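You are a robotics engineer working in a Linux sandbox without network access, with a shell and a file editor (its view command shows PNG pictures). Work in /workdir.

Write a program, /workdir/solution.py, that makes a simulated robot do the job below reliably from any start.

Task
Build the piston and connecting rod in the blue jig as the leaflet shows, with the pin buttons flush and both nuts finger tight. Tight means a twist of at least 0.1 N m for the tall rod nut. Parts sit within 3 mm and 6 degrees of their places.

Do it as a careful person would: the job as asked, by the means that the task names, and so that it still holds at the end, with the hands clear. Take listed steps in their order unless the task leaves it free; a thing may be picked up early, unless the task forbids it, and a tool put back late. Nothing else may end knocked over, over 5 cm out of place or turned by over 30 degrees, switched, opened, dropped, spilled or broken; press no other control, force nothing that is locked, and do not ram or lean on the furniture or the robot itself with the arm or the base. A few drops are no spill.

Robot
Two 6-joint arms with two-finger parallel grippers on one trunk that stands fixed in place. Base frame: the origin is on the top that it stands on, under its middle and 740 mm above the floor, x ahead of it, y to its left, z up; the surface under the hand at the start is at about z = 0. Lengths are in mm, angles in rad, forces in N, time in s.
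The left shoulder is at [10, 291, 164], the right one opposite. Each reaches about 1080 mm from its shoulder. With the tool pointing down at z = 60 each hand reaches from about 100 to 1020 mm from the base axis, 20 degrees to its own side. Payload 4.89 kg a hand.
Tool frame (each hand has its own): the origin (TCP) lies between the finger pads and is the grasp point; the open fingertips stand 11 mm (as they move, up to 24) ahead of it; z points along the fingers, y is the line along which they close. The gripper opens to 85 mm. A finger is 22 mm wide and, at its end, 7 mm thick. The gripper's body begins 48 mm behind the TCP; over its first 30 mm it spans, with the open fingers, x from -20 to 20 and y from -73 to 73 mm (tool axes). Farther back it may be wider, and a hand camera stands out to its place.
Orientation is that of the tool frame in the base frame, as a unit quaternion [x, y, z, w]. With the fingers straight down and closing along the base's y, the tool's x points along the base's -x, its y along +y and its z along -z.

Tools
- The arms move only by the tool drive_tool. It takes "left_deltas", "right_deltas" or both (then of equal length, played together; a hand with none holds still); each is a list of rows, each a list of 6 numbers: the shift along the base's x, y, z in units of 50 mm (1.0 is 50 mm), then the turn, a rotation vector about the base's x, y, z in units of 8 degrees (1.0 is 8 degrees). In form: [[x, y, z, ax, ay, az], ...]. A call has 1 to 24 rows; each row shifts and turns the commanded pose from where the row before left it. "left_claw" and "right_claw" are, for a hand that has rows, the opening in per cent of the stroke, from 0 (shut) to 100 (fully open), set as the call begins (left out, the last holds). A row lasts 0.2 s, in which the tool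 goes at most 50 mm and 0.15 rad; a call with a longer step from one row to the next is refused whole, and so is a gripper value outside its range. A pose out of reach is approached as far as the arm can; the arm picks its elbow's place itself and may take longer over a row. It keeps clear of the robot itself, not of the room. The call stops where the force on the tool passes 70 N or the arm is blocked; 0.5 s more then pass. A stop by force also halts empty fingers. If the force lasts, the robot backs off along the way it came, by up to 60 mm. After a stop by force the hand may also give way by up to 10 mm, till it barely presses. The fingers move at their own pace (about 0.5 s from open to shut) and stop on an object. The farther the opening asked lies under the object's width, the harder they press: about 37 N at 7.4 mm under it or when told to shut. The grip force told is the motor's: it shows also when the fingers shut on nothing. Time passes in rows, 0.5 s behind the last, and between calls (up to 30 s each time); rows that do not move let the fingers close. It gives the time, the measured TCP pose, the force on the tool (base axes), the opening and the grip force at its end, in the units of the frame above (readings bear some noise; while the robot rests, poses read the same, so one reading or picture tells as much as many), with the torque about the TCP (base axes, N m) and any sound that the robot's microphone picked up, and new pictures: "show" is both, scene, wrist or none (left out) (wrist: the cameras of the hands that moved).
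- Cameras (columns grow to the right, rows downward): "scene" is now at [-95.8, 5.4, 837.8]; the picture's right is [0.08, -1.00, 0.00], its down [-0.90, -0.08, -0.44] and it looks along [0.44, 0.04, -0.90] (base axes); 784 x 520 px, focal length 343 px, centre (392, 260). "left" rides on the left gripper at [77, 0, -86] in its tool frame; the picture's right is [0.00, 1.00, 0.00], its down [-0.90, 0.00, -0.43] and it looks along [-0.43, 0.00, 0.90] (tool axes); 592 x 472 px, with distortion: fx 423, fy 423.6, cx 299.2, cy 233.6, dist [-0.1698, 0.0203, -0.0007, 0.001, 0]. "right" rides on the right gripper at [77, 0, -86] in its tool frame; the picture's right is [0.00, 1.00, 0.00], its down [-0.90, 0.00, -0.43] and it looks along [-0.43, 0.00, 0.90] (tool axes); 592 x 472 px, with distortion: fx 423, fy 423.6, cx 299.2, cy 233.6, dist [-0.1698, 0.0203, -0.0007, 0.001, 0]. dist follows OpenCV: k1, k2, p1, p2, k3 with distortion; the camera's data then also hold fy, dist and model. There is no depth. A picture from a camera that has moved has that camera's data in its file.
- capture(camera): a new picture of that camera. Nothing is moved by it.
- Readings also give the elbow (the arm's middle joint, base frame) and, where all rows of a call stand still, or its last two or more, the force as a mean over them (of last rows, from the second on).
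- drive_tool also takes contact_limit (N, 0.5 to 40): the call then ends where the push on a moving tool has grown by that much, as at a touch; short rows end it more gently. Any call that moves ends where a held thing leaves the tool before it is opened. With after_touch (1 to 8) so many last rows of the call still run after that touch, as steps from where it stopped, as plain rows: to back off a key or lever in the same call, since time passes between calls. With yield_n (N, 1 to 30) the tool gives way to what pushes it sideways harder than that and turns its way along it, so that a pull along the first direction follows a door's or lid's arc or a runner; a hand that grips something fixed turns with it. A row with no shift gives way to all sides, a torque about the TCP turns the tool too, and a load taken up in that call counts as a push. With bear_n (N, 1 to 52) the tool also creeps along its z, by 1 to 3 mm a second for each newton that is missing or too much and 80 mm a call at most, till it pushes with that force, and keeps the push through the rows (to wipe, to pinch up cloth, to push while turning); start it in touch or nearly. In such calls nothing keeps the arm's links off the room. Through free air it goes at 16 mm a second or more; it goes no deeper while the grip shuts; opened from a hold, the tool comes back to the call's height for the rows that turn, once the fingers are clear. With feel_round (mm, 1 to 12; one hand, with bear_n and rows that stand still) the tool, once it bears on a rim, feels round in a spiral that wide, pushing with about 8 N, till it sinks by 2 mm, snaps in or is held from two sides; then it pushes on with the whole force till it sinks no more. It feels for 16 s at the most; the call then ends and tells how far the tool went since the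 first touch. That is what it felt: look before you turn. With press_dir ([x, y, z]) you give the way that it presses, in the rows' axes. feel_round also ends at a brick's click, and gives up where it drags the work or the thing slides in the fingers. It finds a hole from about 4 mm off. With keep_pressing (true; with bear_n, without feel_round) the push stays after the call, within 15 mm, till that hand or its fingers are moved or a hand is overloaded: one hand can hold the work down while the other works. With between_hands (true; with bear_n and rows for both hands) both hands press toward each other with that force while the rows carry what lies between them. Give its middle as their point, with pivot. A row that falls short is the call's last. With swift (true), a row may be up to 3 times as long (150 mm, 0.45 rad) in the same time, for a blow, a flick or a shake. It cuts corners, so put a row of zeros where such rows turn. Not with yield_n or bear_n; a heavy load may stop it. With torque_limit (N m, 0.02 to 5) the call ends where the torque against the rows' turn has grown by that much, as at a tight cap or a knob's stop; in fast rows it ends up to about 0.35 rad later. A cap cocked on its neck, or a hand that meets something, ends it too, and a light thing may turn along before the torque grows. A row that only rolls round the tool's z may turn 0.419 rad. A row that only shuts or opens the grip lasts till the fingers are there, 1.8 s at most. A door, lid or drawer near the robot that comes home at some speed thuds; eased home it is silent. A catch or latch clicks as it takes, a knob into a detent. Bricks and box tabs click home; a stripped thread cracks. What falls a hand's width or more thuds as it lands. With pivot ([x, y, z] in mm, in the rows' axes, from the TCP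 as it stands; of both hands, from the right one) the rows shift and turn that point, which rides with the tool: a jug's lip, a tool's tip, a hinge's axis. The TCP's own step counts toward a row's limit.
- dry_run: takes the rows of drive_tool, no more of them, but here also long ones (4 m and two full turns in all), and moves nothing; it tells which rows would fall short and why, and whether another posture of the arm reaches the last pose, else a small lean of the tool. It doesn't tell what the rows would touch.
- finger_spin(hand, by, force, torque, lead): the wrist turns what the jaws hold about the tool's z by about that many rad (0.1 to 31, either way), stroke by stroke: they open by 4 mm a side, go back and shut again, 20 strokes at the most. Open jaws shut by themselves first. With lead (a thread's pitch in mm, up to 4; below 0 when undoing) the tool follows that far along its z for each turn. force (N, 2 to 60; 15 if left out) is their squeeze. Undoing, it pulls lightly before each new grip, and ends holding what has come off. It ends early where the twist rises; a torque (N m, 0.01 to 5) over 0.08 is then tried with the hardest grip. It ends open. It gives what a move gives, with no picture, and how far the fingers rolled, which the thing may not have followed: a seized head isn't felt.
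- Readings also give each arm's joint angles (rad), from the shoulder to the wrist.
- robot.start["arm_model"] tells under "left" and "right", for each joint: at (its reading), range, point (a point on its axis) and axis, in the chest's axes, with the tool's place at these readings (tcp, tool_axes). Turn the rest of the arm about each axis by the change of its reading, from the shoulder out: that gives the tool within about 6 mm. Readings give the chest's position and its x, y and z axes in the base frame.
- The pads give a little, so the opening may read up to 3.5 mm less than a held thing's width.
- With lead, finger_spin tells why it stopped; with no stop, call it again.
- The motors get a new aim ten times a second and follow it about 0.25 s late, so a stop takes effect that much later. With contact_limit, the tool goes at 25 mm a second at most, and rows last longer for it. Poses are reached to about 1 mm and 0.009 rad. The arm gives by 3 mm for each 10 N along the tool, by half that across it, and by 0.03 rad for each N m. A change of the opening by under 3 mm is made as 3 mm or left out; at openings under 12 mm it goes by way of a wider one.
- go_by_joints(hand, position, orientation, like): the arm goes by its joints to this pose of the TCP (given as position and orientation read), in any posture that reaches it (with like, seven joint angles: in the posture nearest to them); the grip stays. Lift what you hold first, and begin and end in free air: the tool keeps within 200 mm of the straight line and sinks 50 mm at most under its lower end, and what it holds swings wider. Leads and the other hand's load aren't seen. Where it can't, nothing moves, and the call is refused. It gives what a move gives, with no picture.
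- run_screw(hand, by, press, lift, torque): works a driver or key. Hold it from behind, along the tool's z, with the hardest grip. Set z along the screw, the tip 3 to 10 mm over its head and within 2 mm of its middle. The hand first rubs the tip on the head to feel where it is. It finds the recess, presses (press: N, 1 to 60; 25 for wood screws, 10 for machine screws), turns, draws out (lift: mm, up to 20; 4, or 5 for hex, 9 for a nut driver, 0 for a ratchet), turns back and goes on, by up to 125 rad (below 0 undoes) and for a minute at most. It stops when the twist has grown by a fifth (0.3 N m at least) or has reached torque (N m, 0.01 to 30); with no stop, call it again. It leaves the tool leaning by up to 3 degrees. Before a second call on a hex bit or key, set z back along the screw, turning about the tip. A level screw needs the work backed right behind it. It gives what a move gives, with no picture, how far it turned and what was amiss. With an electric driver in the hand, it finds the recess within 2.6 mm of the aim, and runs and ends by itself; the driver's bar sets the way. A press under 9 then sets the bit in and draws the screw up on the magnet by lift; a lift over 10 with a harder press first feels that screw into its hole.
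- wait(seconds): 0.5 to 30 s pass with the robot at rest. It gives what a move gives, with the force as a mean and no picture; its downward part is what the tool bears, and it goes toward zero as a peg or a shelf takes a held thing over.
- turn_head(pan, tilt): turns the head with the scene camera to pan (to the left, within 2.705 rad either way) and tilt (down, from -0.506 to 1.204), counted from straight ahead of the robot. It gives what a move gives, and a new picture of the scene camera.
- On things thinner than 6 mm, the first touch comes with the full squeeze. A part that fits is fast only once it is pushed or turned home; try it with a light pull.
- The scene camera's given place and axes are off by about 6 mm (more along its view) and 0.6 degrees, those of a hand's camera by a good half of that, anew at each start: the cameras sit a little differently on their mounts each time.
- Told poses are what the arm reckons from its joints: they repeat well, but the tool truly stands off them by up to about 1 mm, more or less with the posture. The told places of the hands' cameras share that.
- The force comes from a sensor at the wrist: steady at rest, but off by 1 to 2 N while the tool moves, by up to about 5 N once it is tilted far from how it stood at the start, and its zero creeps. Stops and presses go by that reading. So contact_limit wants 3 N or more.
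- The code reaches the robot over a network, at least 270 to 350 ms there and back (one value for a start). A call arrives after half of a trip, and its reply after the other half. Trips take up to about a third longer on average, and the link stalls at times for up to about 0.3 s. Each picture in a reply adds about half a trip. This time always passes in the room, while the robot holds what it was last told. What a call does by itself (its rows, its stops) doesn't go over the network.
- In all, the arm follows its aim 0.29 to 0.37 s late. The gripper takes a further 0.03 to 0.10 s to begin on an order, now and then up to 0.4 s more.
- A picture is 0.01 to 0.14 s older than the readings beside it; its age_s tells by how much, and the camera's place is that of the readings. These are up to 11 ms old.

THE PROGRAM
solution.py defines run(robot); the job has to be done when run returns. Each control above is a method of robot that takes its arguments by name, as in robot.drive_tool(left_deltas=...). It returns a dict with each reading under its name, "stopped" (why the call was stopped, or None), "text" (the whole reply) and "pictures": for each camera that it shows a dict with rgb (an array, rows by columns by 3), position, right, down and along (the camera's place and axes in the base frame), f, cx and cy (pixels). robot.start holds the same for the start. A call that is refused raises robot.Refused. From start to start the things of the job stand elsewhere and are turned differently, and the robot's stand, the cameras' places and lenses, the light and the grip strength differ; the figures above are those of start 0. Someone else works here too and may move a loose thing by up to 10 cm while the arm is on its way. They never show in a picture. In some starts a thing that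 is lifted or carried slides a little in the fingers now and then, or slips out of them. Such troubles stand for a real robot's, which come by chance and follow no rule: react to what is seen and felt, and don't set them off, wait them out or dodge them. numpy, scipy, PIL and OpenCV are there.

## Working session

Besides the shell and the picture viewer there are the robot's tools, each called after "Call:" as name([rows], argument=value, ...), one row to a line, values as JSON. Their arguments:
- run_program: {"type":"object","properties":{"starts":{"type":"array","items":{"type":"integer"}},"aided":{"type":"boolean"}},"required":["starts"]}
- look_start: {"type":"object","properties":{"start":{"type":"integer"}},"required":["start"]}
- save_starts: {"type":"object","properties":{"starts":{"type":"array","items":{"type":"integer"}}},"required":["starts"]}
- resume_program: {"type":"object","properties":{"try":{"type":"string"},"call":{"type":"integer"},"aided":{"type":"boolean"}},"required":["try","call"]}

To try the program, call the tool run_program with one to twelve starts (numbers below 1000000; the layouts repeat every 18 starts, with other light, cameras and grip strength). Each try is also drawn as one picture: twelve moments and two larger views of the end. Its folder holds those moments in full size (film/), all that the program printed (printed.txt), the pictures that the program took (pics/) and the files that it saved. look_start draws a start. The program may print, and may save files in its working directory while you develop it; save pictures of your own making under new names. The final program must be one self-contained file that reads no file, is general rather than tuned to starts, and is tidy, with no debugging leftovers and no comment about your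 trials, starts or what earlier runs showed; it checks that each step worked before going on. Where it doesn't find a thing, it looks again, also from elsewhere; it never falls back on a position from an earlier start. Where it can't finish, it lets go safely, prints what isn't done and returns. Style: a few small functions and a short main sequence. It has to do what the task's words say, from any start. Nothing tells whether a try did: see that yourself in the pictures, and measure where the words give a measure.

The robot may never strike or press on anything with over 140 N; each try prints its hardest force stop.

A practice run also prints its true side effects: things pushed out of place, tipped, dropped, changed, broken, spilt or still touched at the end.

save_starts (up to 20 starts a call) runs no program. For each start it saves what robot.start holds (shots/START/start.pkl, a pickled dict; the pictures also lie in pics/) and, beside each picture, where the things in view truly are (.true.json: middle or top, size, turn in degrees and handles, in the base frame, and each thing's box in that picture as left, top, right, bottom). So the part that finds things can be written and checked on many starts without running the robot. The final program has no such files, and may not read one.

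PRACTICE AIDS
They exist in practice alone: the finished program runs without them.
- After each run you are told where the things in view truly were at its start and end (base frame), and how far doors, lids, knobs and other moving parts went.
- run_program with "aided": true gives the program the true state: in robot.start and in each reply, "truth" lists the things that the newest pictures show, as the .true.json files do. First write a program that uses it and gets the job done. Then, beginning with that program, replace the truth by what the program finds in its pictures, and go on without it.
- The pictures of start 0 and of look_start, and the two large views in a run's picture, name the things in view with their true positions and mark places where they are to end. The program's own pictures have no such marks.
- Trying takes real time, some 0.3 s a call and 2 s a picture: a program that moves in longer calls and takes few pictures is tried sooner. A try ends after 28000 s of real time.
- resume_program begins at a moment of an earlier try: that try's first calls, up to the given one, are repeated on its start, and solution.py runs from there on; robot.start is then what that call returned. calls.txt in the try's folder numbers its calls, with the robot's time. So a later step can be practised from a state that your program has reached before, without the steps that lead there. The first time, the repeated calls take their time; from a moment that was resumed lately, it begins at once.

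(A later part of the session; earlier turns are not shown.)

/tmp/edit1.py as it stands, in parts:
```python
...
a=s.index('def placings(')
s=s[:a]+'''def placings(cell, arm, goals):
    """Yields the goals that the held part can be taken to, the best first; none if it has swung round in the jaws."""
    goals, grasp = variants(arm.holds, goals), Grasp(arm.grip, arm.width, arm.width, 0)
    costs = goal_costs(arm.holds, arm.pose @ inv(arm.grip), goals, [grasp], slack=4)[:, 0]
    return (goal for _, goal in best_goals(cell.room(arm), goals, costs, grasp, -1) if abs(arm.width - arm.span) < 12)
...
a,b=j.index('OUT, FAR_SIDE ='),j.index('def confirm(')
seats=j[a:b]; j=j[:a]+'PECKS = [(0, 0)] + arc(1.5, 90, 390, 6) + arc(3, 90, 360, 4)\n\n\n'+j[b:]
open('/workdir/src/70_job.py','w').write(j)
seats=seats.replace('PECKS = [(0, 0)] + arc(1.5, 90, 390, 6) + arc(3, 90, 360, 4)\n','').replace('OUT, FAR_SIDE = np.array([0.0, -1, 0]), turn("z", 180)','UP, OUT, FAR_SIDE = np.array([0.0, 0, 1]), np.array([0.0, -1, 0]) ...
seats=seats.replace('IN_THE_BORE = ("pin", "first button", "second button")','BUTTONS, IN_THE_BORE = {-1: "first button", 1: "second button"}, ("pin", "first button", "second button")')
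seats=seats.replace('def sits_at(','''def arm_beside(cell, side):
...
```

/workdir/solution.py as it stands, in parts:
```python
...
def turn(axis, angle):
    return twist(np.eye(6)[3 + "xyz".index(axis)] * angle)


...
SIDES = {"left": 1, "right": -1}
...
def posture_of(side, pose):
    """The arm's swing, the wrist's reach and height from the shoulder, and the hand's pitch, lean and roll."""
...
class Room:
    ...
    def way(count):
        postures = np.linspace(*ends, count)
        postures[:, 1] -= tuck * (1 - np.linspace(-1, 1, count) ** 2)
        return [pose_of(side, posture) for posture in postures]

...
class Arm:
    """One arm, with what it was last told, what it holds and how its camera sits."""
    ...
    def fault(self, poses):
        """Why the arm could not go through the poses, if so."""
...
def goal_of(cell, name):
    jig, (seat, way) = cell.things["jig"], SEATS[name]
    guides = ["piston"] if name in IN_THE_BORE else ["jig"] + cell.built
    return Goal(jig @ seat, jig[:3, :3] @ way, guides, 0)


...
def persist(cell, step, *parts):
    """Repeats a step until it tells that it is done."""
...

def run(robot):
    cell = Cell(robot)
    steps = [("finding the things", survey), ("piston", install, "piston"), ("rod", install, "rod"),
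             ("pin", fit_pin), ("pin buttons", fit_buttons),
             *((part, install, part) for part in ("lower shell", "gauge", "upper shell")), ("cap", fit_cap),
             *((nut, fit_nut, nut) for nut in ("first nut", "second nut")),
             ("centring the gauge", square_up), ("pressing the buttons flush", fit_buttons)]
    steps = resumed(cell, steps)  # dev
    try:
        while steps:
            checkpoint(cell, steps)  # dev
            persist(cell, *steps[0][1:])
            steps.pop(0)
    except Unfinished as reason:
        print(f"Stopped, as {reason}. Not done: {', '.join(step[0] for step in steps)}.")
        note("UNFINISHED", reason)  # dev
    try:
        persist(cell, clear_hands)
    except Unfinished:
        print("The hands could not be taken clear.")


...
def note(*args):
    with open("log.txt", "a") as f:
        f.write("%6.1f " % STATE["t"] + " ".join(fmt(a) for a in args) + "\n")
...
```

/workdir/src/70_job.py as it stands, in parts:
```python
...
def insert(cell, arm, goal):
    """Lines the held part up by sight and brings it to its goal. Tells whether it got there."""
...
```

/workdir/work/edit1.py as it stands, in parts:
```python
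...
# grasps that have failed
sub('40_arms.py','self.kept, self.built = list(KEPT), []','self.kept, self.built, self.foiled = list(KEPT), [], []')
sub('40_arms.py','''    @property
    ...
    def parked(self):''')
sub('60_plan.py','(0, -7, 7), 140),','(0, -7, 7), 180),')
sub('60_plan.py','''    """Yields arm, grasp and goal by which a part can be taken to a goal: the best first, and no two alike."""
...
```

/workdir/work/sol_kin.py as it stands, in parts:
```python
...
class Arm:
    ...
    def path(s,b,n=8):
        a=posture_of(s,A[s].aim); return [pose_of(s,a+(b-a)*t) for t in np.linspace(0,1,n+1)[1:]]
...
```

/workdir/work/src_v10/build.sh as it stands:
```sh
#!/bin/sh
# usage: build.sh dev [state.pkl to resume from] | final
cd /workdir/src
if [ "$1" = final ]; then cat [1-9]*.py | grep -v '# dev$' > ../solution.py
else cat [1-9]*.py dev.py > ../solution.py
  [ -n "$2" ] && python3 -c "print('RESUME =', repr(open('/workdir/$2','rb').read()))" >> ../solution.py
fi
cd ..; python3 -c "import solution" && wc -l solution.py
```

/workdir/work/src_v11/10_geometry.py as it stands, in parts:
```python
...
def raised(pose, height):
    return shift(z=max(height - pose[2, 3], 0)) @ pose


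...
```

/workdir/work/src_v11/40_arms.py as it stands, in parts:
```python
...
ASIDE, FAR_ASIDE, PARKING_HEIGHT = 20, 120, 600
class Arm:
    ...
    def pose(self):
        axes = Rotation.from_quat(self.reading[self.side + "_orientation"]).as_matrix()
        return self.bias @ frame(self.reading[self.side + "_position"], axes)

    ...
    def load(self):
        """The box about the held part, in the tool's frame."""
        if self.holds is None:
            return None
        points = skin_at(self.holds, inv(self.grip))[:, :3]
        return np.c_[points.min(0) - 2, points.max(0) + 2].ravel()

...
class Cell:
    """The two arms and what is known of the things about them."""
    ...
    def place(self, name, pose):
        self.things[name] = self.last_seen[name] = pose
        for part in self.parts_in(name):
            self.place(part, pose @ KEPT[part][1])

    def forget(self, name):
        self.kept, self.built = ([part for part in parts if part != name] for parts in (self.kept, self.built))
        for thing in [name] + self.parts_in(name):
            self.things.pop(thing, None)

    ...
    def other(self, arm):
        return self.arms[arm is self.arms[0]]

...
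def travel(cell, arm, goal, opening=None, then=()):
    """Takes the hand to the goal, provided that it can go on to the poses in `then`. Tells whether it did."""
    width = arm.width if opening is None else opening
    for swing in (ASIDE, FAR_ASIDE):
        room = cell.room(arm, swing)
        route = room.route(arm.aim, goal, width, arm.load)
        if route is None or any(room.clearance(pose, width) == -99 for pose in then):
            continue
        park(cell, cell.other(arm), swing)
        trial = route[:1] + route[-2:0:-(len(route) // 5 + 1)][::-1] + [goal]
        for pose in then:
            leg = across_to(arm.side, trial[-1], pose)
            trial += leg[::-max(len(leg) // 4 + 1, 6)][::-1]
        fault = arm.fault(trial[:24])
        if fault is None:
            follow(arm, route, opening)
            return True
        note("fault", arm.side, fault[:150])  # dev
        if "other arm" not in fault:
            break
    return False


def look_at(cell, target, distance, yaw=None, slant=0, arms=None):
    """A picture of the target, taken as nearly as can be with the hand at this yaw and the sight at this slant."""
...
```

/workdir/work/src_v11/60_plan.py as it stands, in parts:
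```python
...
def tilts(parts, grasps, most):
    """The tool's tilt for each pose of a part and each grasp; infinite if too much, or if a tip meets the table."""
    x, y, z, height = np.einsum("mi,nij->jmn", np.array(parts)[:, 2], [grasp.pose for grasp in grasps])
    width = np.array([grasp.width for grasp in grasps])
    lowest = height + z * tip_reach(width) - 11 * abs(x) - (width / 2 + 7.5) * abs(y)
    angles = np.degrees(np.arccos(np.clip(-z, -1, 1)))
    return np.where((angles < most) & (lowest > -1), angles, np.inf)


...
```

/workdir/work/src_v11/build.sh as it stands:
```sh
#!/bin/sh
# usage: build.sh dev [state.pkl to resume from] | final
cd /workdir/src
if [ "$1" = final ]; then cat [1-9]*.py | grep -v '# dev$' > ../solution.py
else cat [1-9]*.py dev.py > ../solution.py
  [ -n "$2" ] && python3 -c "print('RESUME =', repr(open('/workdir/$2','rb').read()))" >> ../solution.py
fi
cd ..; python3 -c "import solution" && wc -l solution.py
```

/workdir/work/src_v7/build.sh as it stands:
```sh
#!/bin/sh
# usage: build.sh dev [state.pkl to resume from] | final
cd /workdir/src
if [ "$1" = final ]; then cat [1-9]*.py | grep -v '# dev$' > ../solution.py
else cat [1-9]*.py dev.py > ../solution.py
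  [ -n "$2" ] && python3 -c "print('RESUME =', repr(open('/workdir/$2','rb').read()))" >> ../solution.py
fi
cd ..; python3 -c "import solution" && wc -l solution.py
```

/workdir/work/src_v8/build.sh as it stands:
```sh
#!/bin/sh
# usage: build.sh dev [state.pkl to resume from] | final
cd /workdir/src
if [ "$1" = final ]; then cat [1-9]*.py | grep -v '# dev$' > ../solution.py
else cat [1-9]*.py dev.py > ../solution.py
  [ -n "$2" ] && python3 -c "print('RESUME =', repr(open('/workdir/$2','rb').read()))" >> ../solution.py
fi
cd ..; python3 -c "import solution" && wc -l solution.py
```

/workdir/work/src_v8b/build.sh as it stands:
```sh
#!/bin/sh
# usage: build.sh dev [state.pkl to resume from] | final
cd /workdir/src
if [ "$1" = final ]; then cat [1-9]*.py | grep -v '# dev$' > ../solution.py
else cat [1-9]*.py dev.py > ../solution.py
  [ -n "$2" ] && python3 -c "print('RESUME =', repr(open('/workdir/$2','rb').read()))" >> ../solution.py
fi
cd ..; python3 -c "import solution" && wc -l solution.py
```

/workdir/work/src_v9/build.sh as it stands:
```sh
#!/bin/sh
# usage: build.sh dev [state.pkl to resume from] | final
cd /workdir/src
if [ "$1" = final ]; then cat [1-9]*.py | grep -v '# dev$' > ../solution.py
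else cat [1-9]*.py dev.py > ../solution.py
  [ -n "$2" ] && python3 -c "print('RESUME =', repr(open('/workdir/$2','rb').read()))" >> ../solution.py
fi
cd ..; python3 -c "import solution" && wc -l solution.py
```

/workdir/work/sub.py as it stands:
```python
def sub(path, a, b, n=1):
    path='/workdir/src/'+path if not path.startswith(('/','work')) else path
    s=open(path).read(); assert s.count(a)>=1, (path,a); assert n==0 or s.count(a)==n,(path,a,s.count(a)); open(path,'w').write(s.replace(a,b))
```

```bash
cd /workdir; python3 - <<'E'
import sys; sys.path.insert(0,'work')
from sub import sub
sub('60_plan.py', '''    x, y, z, height = np.einsum("mi,nij->jmn", np.array(parts)[:, 2], [grasp.pose for grasp in grasps])
''', '''    attitudes, which = np.unique(np.array(parts)[:, 2].round(9), axis=0, return_inverse=True)
    x, y, z, height = np.einsum("mi,nij->jmn", attitudes, [grasp.pose for grasp in grasps])
''')
sub('60_plan.py', '''    angles = np.degrees(np.arccos(np.clip(-z, -1, 1)))
    return np.where((angles < most) & (lowest > -1), angles, np.inf)
''', '''    angles = np.where(lowest > -1, np.degrees(np.arccos(np.clip(-z, -1, 1))), np.inf)[which.ravel()]
    angles[angles >= most] = np.inf
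    return angles
''')
E
src/build.sh dev; export OMP_NUM_THREADS=1 OPENBLAS_NUM_THREADS=1; for l in 1 5; do (python3 - <<E 2>&1 | cut -c1-900
import sys,runpy,resource
sys.argv=['mc.py','whole','$l']; runpy.run_path('work/mc.py',run_name='__main__'); print('peak MB',resource.getrusage(resource.RUSAGE_SELF).ru_maxrss//1024)
E
) & done; wait
```

```text
2324 solution.py
5 cpu 66 sim 635 rod:r c0 t0/0 1but:l c8 t48/15 2but:r c8 t29/15 cap:r c20 t0/0 cap:r c24 t45/30 cap:l c0 t0/0 1nut:l c17 t15/15 2nut:r c17 t0/0 SQ:r [173.3 -20.5 155.0 | 180.0 -0.0 0.0]
peak MB 174
1 cpu 159 sim 664 rod:r c0 t0/0 1but:r c18 t47/3 1but:r c8 t1/15 2but:l c8 t19/15 cap:l c0 t0/0 1nut:l c17 t0/0 2nut:r c200 t21/21 2nut:l c180 t23/53 2nut:l c17 t0/0 SQ:r [176.0 -29.0 155.0 | -0.0 -180.0 -0.0]
peak MB 291
```

```bash
cd /workdir; src/build.sh final; awk 'length>120' solution.py; grep -n "note(\|# dev\|watch(\|keep(\|dropped(\|disturbed\|resumed\|checkpoint\|open(" solution.py; python3 -m pyflakes solution.py 2>/dev/null; head -30 solution.py; cp solution.py work/final_v12.py; cp -r src work/src_v12
```

```text
2179 solution.py
"""Builds the piston and connecting rod in the blue jig, in the leaflet's order.

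Lengths are in mm and angles in degrees; a pose is a 4 x 4 matrix. In the frames of the jig and of
the parts, x runs from tower to tower, y along the white line and z up.
"""
import heapq
from collections import namedtuple
from contextlib import suppress
from functools import cache, cached_property
from itertools import chain, islice, product

import cv2
import numpy as np
from numpy.linalg import inv, norm
from scipy.spatial import Delaunay, KDTree
from scipy.spatial.distance import cdist
from scipy.spatial.transform import Rotation


class Setback(Exception):
    """Something went wrong that another attempt may put right."""


class Unfinished(Exception):
    """The job cannot go on."""


# ---------------------------------------------------------------- poses

def frame(position=(0, 0, 0), axes=np.eye(3)):
```

Call:
run_program(starts=[217,218,219,220,221,222,223,224,225,226,227,228])

```text
start 217: the program ran to its end; ended at 1986 s after 1020 calls; force stops 0; side effects: none; picture: runs/037_start217/film.png
truly, at the start (base frame, mm): new piston middle [286.0, -147.0, 24.0], turned 133.0 degrees; connecting rod middle [21.0, -158.0, 80.0], turned 87.0 degrees; gudgeon pin middle [205.0, -339.0, 38.0], turned 75.0 degrees; bearing shell middle [197.0, 229.0, 32.0], turned 61.0 degrees; crankpin gauge middle [168.0, 176.0, 44.0], turned 61.0 degrees; bearing shell middle [223.0, 277.0, 24.0], turned 61.0 degrees; rod cap middle [312.0, 190.0, 30.0], turned 161.0 degrees; tall rod nut middle [300.0, 3.0, 8.0], turned -30.0 degrees; bearing board middle [234.0, 203.0, 24.0], turned 61.0 degrees
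truly, at the end (base frame, mm): new piston middle [178.0, -30.0, 60.0], turned 90.0 degrees; connecting rod middle [178.0, -30.0, 117.0], turned 90.0 degrees; pin button middle [178.0, -11.0, 63.0], turned 0.0 degrees; bearing shell middle [179.0, -31.0, 162.0], turned 90.0 degrees; rod cap middle [178.0, -31.0, 169.0], turned 90.0 degrees; tall rod nut middle [149.0, -30.0, 178.0], turned 76.0 degrees; tall rod nut middle [206.0, -30.0, 178.0], turned -13.0 degrees

start 218: the program ran to its end; ended at 1376 s after 638 calls; force stops 0; side effects: none; picture: runs/037_start218/film.png
truly, at the start (base frame, mm): new piston middle [304.0, -27.0, 24.0], turned -26.0 degrees; connecting rod middle [163.0, -109.0, 80.0], turned 79.0 degrees; gudgeon pin middle [290.0, -243.0, 38.0], turned 95.0 degrees; bearing shell middle [207.0, 325.0, 32.0], turned 77.0 degrees; crankpin gauge middle [194.0, 266.0, 44.0], turned 77.0 degrees; bearing shell middle [219.0, 378.0, 24.0], turned 77.0 degrees; rod cap middle [180.0, 187.0, 18.0], turned 173.0 degrees; tall rod nut middle [46.0, 80.0, 8.0], turned 29.0 degrees; tall rod nut middle [260.0, 266.0, 20.0], turned 40.0 degrees; blue tappet holder middle [225.0, 832.0, 8.0], turned 90.0 degrees
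truly, at the end (base frame, mm): new piston middle [178.0, 70.0, 60.0], turned -89.0 degrees; connecting rod middle [178.0, 70.0, 117.0], turned 89.0 degrees; pin button middle [177.0, 88.0, 63.0], turned -179.0 degrees; bearing shell middle [176.0, 70.0, 162.0], turned 89.0 degrees; rod cap middle [177.0, 70.0, 169.0], turned 89.0 degrees; tall rod nut middle [206.0, 70.0, 178.0], turned -22.0 degrees; tall rod nut middle [149.0, 70.0, 178.0], turned 107.0 degrees

start 219: the program ran to its end; ended at 1325 s after 622 calls; force stops 0; side effects: none; picture: runs/037_start219/film.png
truly, at the start (base frame, mm): new piston middle [142.0, -119.0, 24.0], turned 124.0 degrees; connecting rod middle [263.0, 80.0, 80.0], turned -61.0 degrees; gudgeon pin middle [167.0, 249.0, 38.0], turned -72.0 degrees; pin button middle [252.0, -241.0, 38.0], turned 86.0 degrees; bearing shell middle [347.0, -320.0, 32.0], turned -94.0 degrees; crankpin gauge middle [351.0, -260.0, 44.0], turned -94.0 degrees; bearing shell middle [344.0, -375.0, 24.0], turned -94.0 degrees; rod cap middle [418.0, -158.0, 18.0], turned 48.0 degrees; tall rod nut middle [417.0, -410.0, 8.0], turned -5.0 degrees; rod rack middle [263.0, 80.0, 51.0], turned -61.0 degrees; leaflet middle [648.0, -185.0, 133.0], turned -85.0 degrees; bearing board middle [303.0, -312.0, 24.0], turned -94.0 degrees
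truly, at the end (base frame, mm): new piston middle [272.0, -70.0, 60.0], turned 90.0 degrees; connecting rod middle [272.0, -70.0, 117.0], turned -90.0 degrees; pin button middle [272.0, -51.0, 63.0], turned -180.0 degrees; bearing shell middle [272.0, -70.0, 162.0], turned -90.0 degrees; rod cap middle [272.0, -70.0, 169.0], turned 90.0 degrees; tall rod nut middle [300.0, -70.0, 178.0], turned -9.0 degrees; tall rod nut middle [243.0, -70.0, 178.0], turned 151.0 degrees

start 220: the program ran to its end; ended at 519 s after 258 calls; force stops 0; side effects: none; picture: runs/037_start220/film.png
truly, at the start (base frame, mm): new piston middle [383.0, -116.0, 24.0], turned -15.0 degrees; connecting rod middle [321.0, 81.0, 80.0], turned -118.0 degrees; gudgeon pin middle [253.0, 270.0, 38.0], turned -82.0 degrees; bearing shell middle [386.0, -299.0, 32.0], turned -76.0 degrees; crankpin gauge middle [372.0, -240.0, 44.0], turned -76.0 degrees; bearing shell middle [399.0, -352.0, 24.0], turned -76.0 degrees; rod cap middle [225.0, -123.0, 28.0], turned -124.0 degrees; tall rod nut middle [200.0, -199.0, 8.0], turned -103.0 degrees; tall rod nut middle [302.0, -123.0, 18.0], turned 97.0 degrees; leaflet middle [564.0, 27.0, 133.0], turned -90.0 degrees; rod rack middle [321.0, 81.0, 51.0], turned -118.0 degrees
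truly, at the end (base frame, mm): new piston middle [272.0, -70.0, 60.0], turned -89.0 degrees; connecting rod middle [272.0, -70.0, 117.0], turned -90.0 degrees; pin button middle [190.0, 130.0, 6.0], turned -126.0 degrees; bearing shell middle [384.0, -299.0, 32.0], turned -77.0 degrees; crankpin gauge middle [370.0, -241.0, 44.0], turned -77.0 degrees; bearing shell middle [397.0, -353.0, 24.0], turned -77.0 degrees; rod cap middle [225.0, -123.0, 28.0], turned -124.0 degrees; tall rod nut middle [200.0, -199.0, 8.0], turned -103.0 degrees; tall rod nut middle [302.0, -123.0, 18.0], turned 97.0 degrees
Stopped, as the left arm did not get there (it fell short). Not done: pin buttons, lower shell, gauge, upper shell, cap, first nut, second nut, centring the gauge, pressing the buttons flush.

start 221: the program ran to its end; ended at 2107 s after 973 calls; force stops 0; side effects: none; picture: runs/037_start221/film.png
truly, at the start (base frame, mm): new piston middle [54.0, 191.0, 24.0], turned -127.0 degrees; connecting rod middle [165.0, 136.0, 80.0], turned -84.0 degrees; gudgeon pin middle [191.0, 311.0, 38.0], turned -63.0 degrees; bearing shell middle [283.0, -280.0, 32.0], turned -85.0 degrees; crankpin gauge middle [277.0, -221.0, 44.0], turned -85.0 degrees; bearing shell middle [288.0, -335.0, 24.0], turned -85.0 degrees; rod cap middle [369.0, -367.0, 10.0], turned 58.0 degrees; tall rod nut middle [114.0, -99.0, 8.0], turned -126.0 degrees; tall rod nut middle [63.0, -286.0, 8.0], turned 90.0 degrees; leaflet middle [498.0, -56.0, 133.0], turned -105.0 degrees
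truly, at the end (base frame, mm): new piston middle [172.0, -20.0, 60.0], turned -89.0 degrees; connecting rod middle [172.0, -20.0, 117.0], turned -90.0 degrees; pin button middle [172.0, -1.0, 63.0], turned -180.0 degrees; bearing shell middle [173.0, -20.0, 162.0], turned -90.0 degrees; rod cap middle [172.0, -20.0, 169.0], turned 90.0 degrees; tall rod nut middle [143.0, -20.0, 178.0], turned 170.0 degrees; tall rod nut middle [200.0, -20.0, 178.0], turned 93.0 degrees

start 222: the program ran to its end; ended at 1394 s after 669 calls; force stops 0; side effects: none; picture: runs/037_start222/film.png
truly, at the start (base frame, mm): new piston middle [153.0, -171.0, 24.0], turned -35.0 degrees; connecting rod middle [225.0, 116.0, 80.0], turned -68.0 degrees; gudgeon pin middle [149.0, 248.0, 38.0], turned -63.0 degrees; pin button middle [254.0, -221.0, 38.0], turned 92.0 degrees; bearing shell middle [357.0, -289.0, 32.0], turned -88.0 degrees; crankpin gauge middle [355.0, -229.0, 44.0], turned -88.0 degrees; bearing shell middle [359.0, -344.0, 24.0], turned -88.0 degrees; rod cap middle [194.0, -267.0, 18.0], turned 43.0 degrees; tall rod nut middle [428.0, -286.0, 8.0], turned 157.0 degrees; tall rod nut middle [408.0, -87.0, 8.0], turned 41.0 degrees; leaflet middle [574.0, 52.0, 133.0], turned -99.0 degrees; rod rack middle [225.0, 116.0, 51.0], turned -68.0 degrees; bearing board middle [312.0, -286.0, 24.0], turned -88.0 degrees
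truly, at the end (base frame, mm): new piston middle [272.0, -20.0, 60.0], turned -91.0 degrees; connecting rod middle [272.0, -20.0, 117.0], turned -90.0 degrees; pin button middle [272.0, -2.0, 63.0], turned -1.0 degrees; bearing shell middle [271.0, -20.0, 162.0], turned -90.0 degrees; rod cap middle [272.0, -20.0, 169.0], turned 90.0 degrees; tall rod nut middle [300.0, -20.0, 178.0], turned 156.0 degrees; tall rod nut middle [243.0, -20.0, 178.0], turned 41.0 degrees

start 223: the program ran to its end; ended at 1704 s after 750 calls; force stops 0; side effects: none; picture: runs/037_start223/film.png
truly, at the start (base frame, mm): new piston middle [406.0, -26.0, 24.0], turned -57.0 degrees; connecting rod middle [360.0, 136.0, 80.0], turned -69.0 degrees; gudgeon pin middle [197.0, 313.0, 38.0], turned -64.0 degrees; bearing shell middle [416.0, -269.0, 32.0], turned -93.0 degrees; crankpin gauge middle [420.0, -210.0, 44.0], turned -93.0 degrees; bearing shell middle [413.0, -324.0, 24.0], turned -93.0 degrees; rod cap middle [334.0, -132.0, 24.0], turned -153.0 degrees; tall rod nut middle [165.0, -33.0, 8.0], turned -109.0 degrees; leaflet middle [623.0, 23.0, 133.0], turned -97.0 degrees; bearing board middle [372.0, -262.0, 24.0], turned -93.0 degrees; rod rack middle [360.0, 136.0, 51.0], turned -69.0 degrees
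truly, at the end (base frame, mm): new piston middle [272.0, -20.0, 60.0], turned -90.0 degrees; connecting rod middle [272.0, -20.0, 117.0], turned -90.0 degrees; pin button middle [272.0, -1.0, 63.0], turned 0.0 degrees; bearing shell middle [270.0, -20.0, 162.0], turned -90.0 degrees; rod cap middle [272.0, -20.0, 169.0], turned -90.0 degrees; tall rod nut middle [300.0, -20.0, 178.0], turned 34.0 degrees; tall rod nut middle [243.0, -20.0, 178.0], turned -141.0 degrees

start 224: the program ran to its end; ended at 1622 s after 780 calls; force stops 0; side effects: none; picture: runs/037_start224/film.png
truly, at the start (base frame, mm): new piston middle [408.0, 103.0, 24.0], turned 49.0 degrees; connecting rod middle [176.0, 213.0, 80.0], turned -113.0 degrees; gudgeon pin middle [354.0, 254.0, 38.0], turned -96.0 degrees; bearing shell middle [212.0, -197.0, 32.0], turned -81.0 degrees; crankpin gauge middle [203.0, -137.0, 44.0], turned -81.0 degrees; bearing shell middle [220.0, -251.0, 24.0], turned -81.0 degrees; rod cap middle [144.0, -53.0, 18.0], turned 73.0 degrees; tall rod nut middle [146.0, -139.0, 20.0], turned -32.0 degrees; tall rod nut middle [379.0, -169.0, 8.0], turned 49.0 degrees; leaflet middle [589.0, 89.0, 133.0], turned -94.0 degrees; pin board middle [382.0, 252.0, 24.0], turned -96.0 degrees
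truly, at the end (base frame, mm): new piston middle [222.0, 29.0, 60.0], turned 90.0 degrees; connecting rod middle [222.0, 30.0, 117.0], turned -91.0 degrees; pin button middle [221.0, 48.0, 63.0], turned 180.0 degrees; bearing shell middle [222.0, 30.0, 162.0], turned -91.0 degrees; rod cap middle [221.0, 30.0, 169.0], turned 89.0 degrees; tall rod nut middle [193.0, 30.0, 178.0], turned -79.0 degrees; tall rod nut middle [250.0, 30.0, 178.0], turned 39.0 degrees

start 225: the program ran to its end; ended at 1195 s after 573 calls; force stops 0; side effects: none; picture: runs/037_start225/film.png
truly, at the start (base frame, mm): new piston middle [353.0, -77.0, 24.0], turned 132.0 degrees; connecting rod middle [381.0, 88.0, 80.0], turned -125.0 degrees; gudgeon pin middle [268.0, 299.0, 38.0], turned -67.0 degrees; pin button middle [253.0, -219.0, 38.0], turned 87.0 degrees; bearing shell middle [349.0, -297.0, 32.0], turned -93.0 degrees; crankpin gauge middle [352.0, -237.0, 44.0], turned -93.0 degrees; bearing shell middle [346.0, -352.0, 24.0], turned -93.0 degrees; rod cap middle [402.0, -415.0, 18.0], turned -55.0 degrees; tall rod nut middle [198.0, -128.0, 8.0], turned 94.0 degrees; rod rack middle [381.0, 88.0, 51.0], turned -125.0 degrees; leaflet middle [615.0, 71.0, 133.0], turned -90.0 degrees; bearing board middle [304.0, -290.0, 24.0], turned -93.0 degrees
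truly, at the end (base frame, mm): new piston middle [222.0, -19.0, 60.0], turned 91.0 degrees; connecting rod middle [222.0, -20.0, 117.0], turned -90.0 degrees; pin button middle [222.0, -1.0, 63.0], turned -179.0 degrees; bearing shell middle [221.0, -19.0, 162.0], turned -90.0 degrees; rod cap middle [223.0, -19.0, 169.0], turned -90.0 degrees; tall rod nut middle [194.0, -20.0, 178.0], turned 91.0 degrees; tall rod nut middle [251.0, -20.0, 178.0], turned 88.0 degrees

start 226: the program ran to its end; ended at 1168 s after 554 calls; force stops 0; side effects: none; picture: runs/037_start226/film.png
truly, at the start (base frame, mm): new piston middle [127.0, 129.0, 24.0], turned 13.0 degrees; connecting rod middle [305.0, 127.0, 80.0], turned -106.0 degrees; gudgeon pin middle [206.0, 251.0, 38.0], turned -93.0 degrees; bearing shell middle [373.0, -257.0, 32.0], turned -91.0 degrees; crankpin gauge middle [374.0, -197.0, 44.0], turned -91.0 degrees; bearing shell middle [372.0, -312.0, 24.0], turned -91.0 degrees; rod cap middle [289.0, -111.0, 18.0], turned 58.0 degrees; tall rod nut middle [198.0, -208.0, 8.0], turned -109.0 degrees; leaflet middle [575.0, 97.0, 133.0], turned -103.0 degrees; rod rack middle [305.0, 127.0, 51.0], turned -106.0 degrees
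truly, at the end (base frame, mm): new piston middle [272.0, -20.0, 60.0], turned 89.0 degrees; connecting rod middle [272.0, -20.0, 117.0], turned -90.0 degrees; pin button middle [272.0, -1.0, 63.0], turned 179.0 degrees; bearing shell middle [273.0, -20.0, 162.0], turned -90.0 degrees; rod cap middle [272.0, -20.0, 169.0], turned 90.0 degrees; tall rod nut middle [243.0, -20.0, 178.0], turned -140.0 degrees; tall rod nut middle [300.0, -20.0, 178.0], turned 165.0 degrees

start 227: the program ran to its end; ended at 1150 s after 528 calls; force stops 0; side effects: none; picture: runs/037_start227/film.png
truly, at the start (base frame, mm): new piston middle [81.0, -158.0, 24.0], turned 172.0 degrees; connecting rod middle [388.0, 71.0, 80.0], turned -99.0 degrees; gudgeon pin middle [171.0, 258.0, 38.0], turned -83.0 degrees; pin button middle [311.0, -231.0, 38.0], turned 95.0 degrees; bearing shell middle [417.0, -295.0, 32.0], turned -85.0 degrees; crankpin gauge middle [412.0, -235.0, 44.0], turned -85.0 degrees; bearing shell middle [422.0, -349.0, 24.0], turned -85.0 degrees; rod cap middle [321.0, -46.0, 23.0], turned -50.0 degrees; tall rod nut middle [183.0, -126.0, 18.0], turned -142.0 degrees; rod rack middle [388.0, 71.0, 51.0], turned -99.0 degrees; leaflet middle [605.0, -89.0, 133.0], turned -92.0 degrees; bearing board middle [372.0, -294.0, 24.0], turned -85.0 degrees
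truly, at the end (base frame, mm): new piston middle [222.0, -71.0, 60.0], turned 91.0 degrees; connecting rod middle [222.0, -70.0, 117.0], turned -91.0 degrees; pin button middle [221.0, -52.0, 63.0], turned -179.0 degrees; bearing shell middle [223.0, -70.0, 162.0], turned -91.0 degrees; rod cap middle [221.0, -70.0, 169.0], turned -91.0 degrees; tall rod nut middle [250.0, -70.0, 178.0], turned 50.0 degrees; tall rod nut middle [193.0, -70.0, 178.0], turned -72.0 degrees

start 228: the program ran to its end; ended at 1911 s after 901 calls; force stops 0; side effects: none; picture: runs/037_start228/film.png
truly, at the start (base frame, mm): new piston middle [458.0, 214.0, 24.0], turned 92.0 degrees; connecting rod middle [294.0, 87.0, 80.0], turned -101.0 degrees; gudgeon pin middle [184.0, 248.0, 38.0], turned -90.0 degrees; bearing shell middle [286.0, -311.0, 32.0], turned -91.0 degrees; crankpin gauge middle [287.0, -251.0, 44.0], turned -91.0 degrees; bearing shell middle [285.0, -366.0, 24.0], turned -91.0 degrees; rod cap middle [312.0, -456.0, 18.0], turned -32.0 degrees; tall rod nut middle [139.0, -64.0, 7.0], turned 92.0 degrees; tall rod nut middle [327.0, -46.0, 8.0], turned -133.0 degrees; leaflet middle [550.0, -61.0, 133.0], turned -94.0 degrees; rod rack middle [294.0, 87.0, 51.0], turned -101.0 degrees
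truly, at the end (base frame, mm): new piston middle [222.0, -70.0, 60.0], turned 91.0 degrees; connecting rod middle [222.0, -70.0, 117.0], turned -90.0 degrees; pin button middle [221.0, -52.0, 63.0], turned -180.0 degrees; bearing shell middle [223.0, -69.0, 162.0], turned -90.0 degrees; rod cap middle [222.0, -69.0, 169.0], turned -90.0 degrees; tall rod nut middle [250.0, -70.0, 178.0], turned -72.0 degrees; tall rod nut middle [193.0, -70.0, 178.0], turned -67.0 degrees
```

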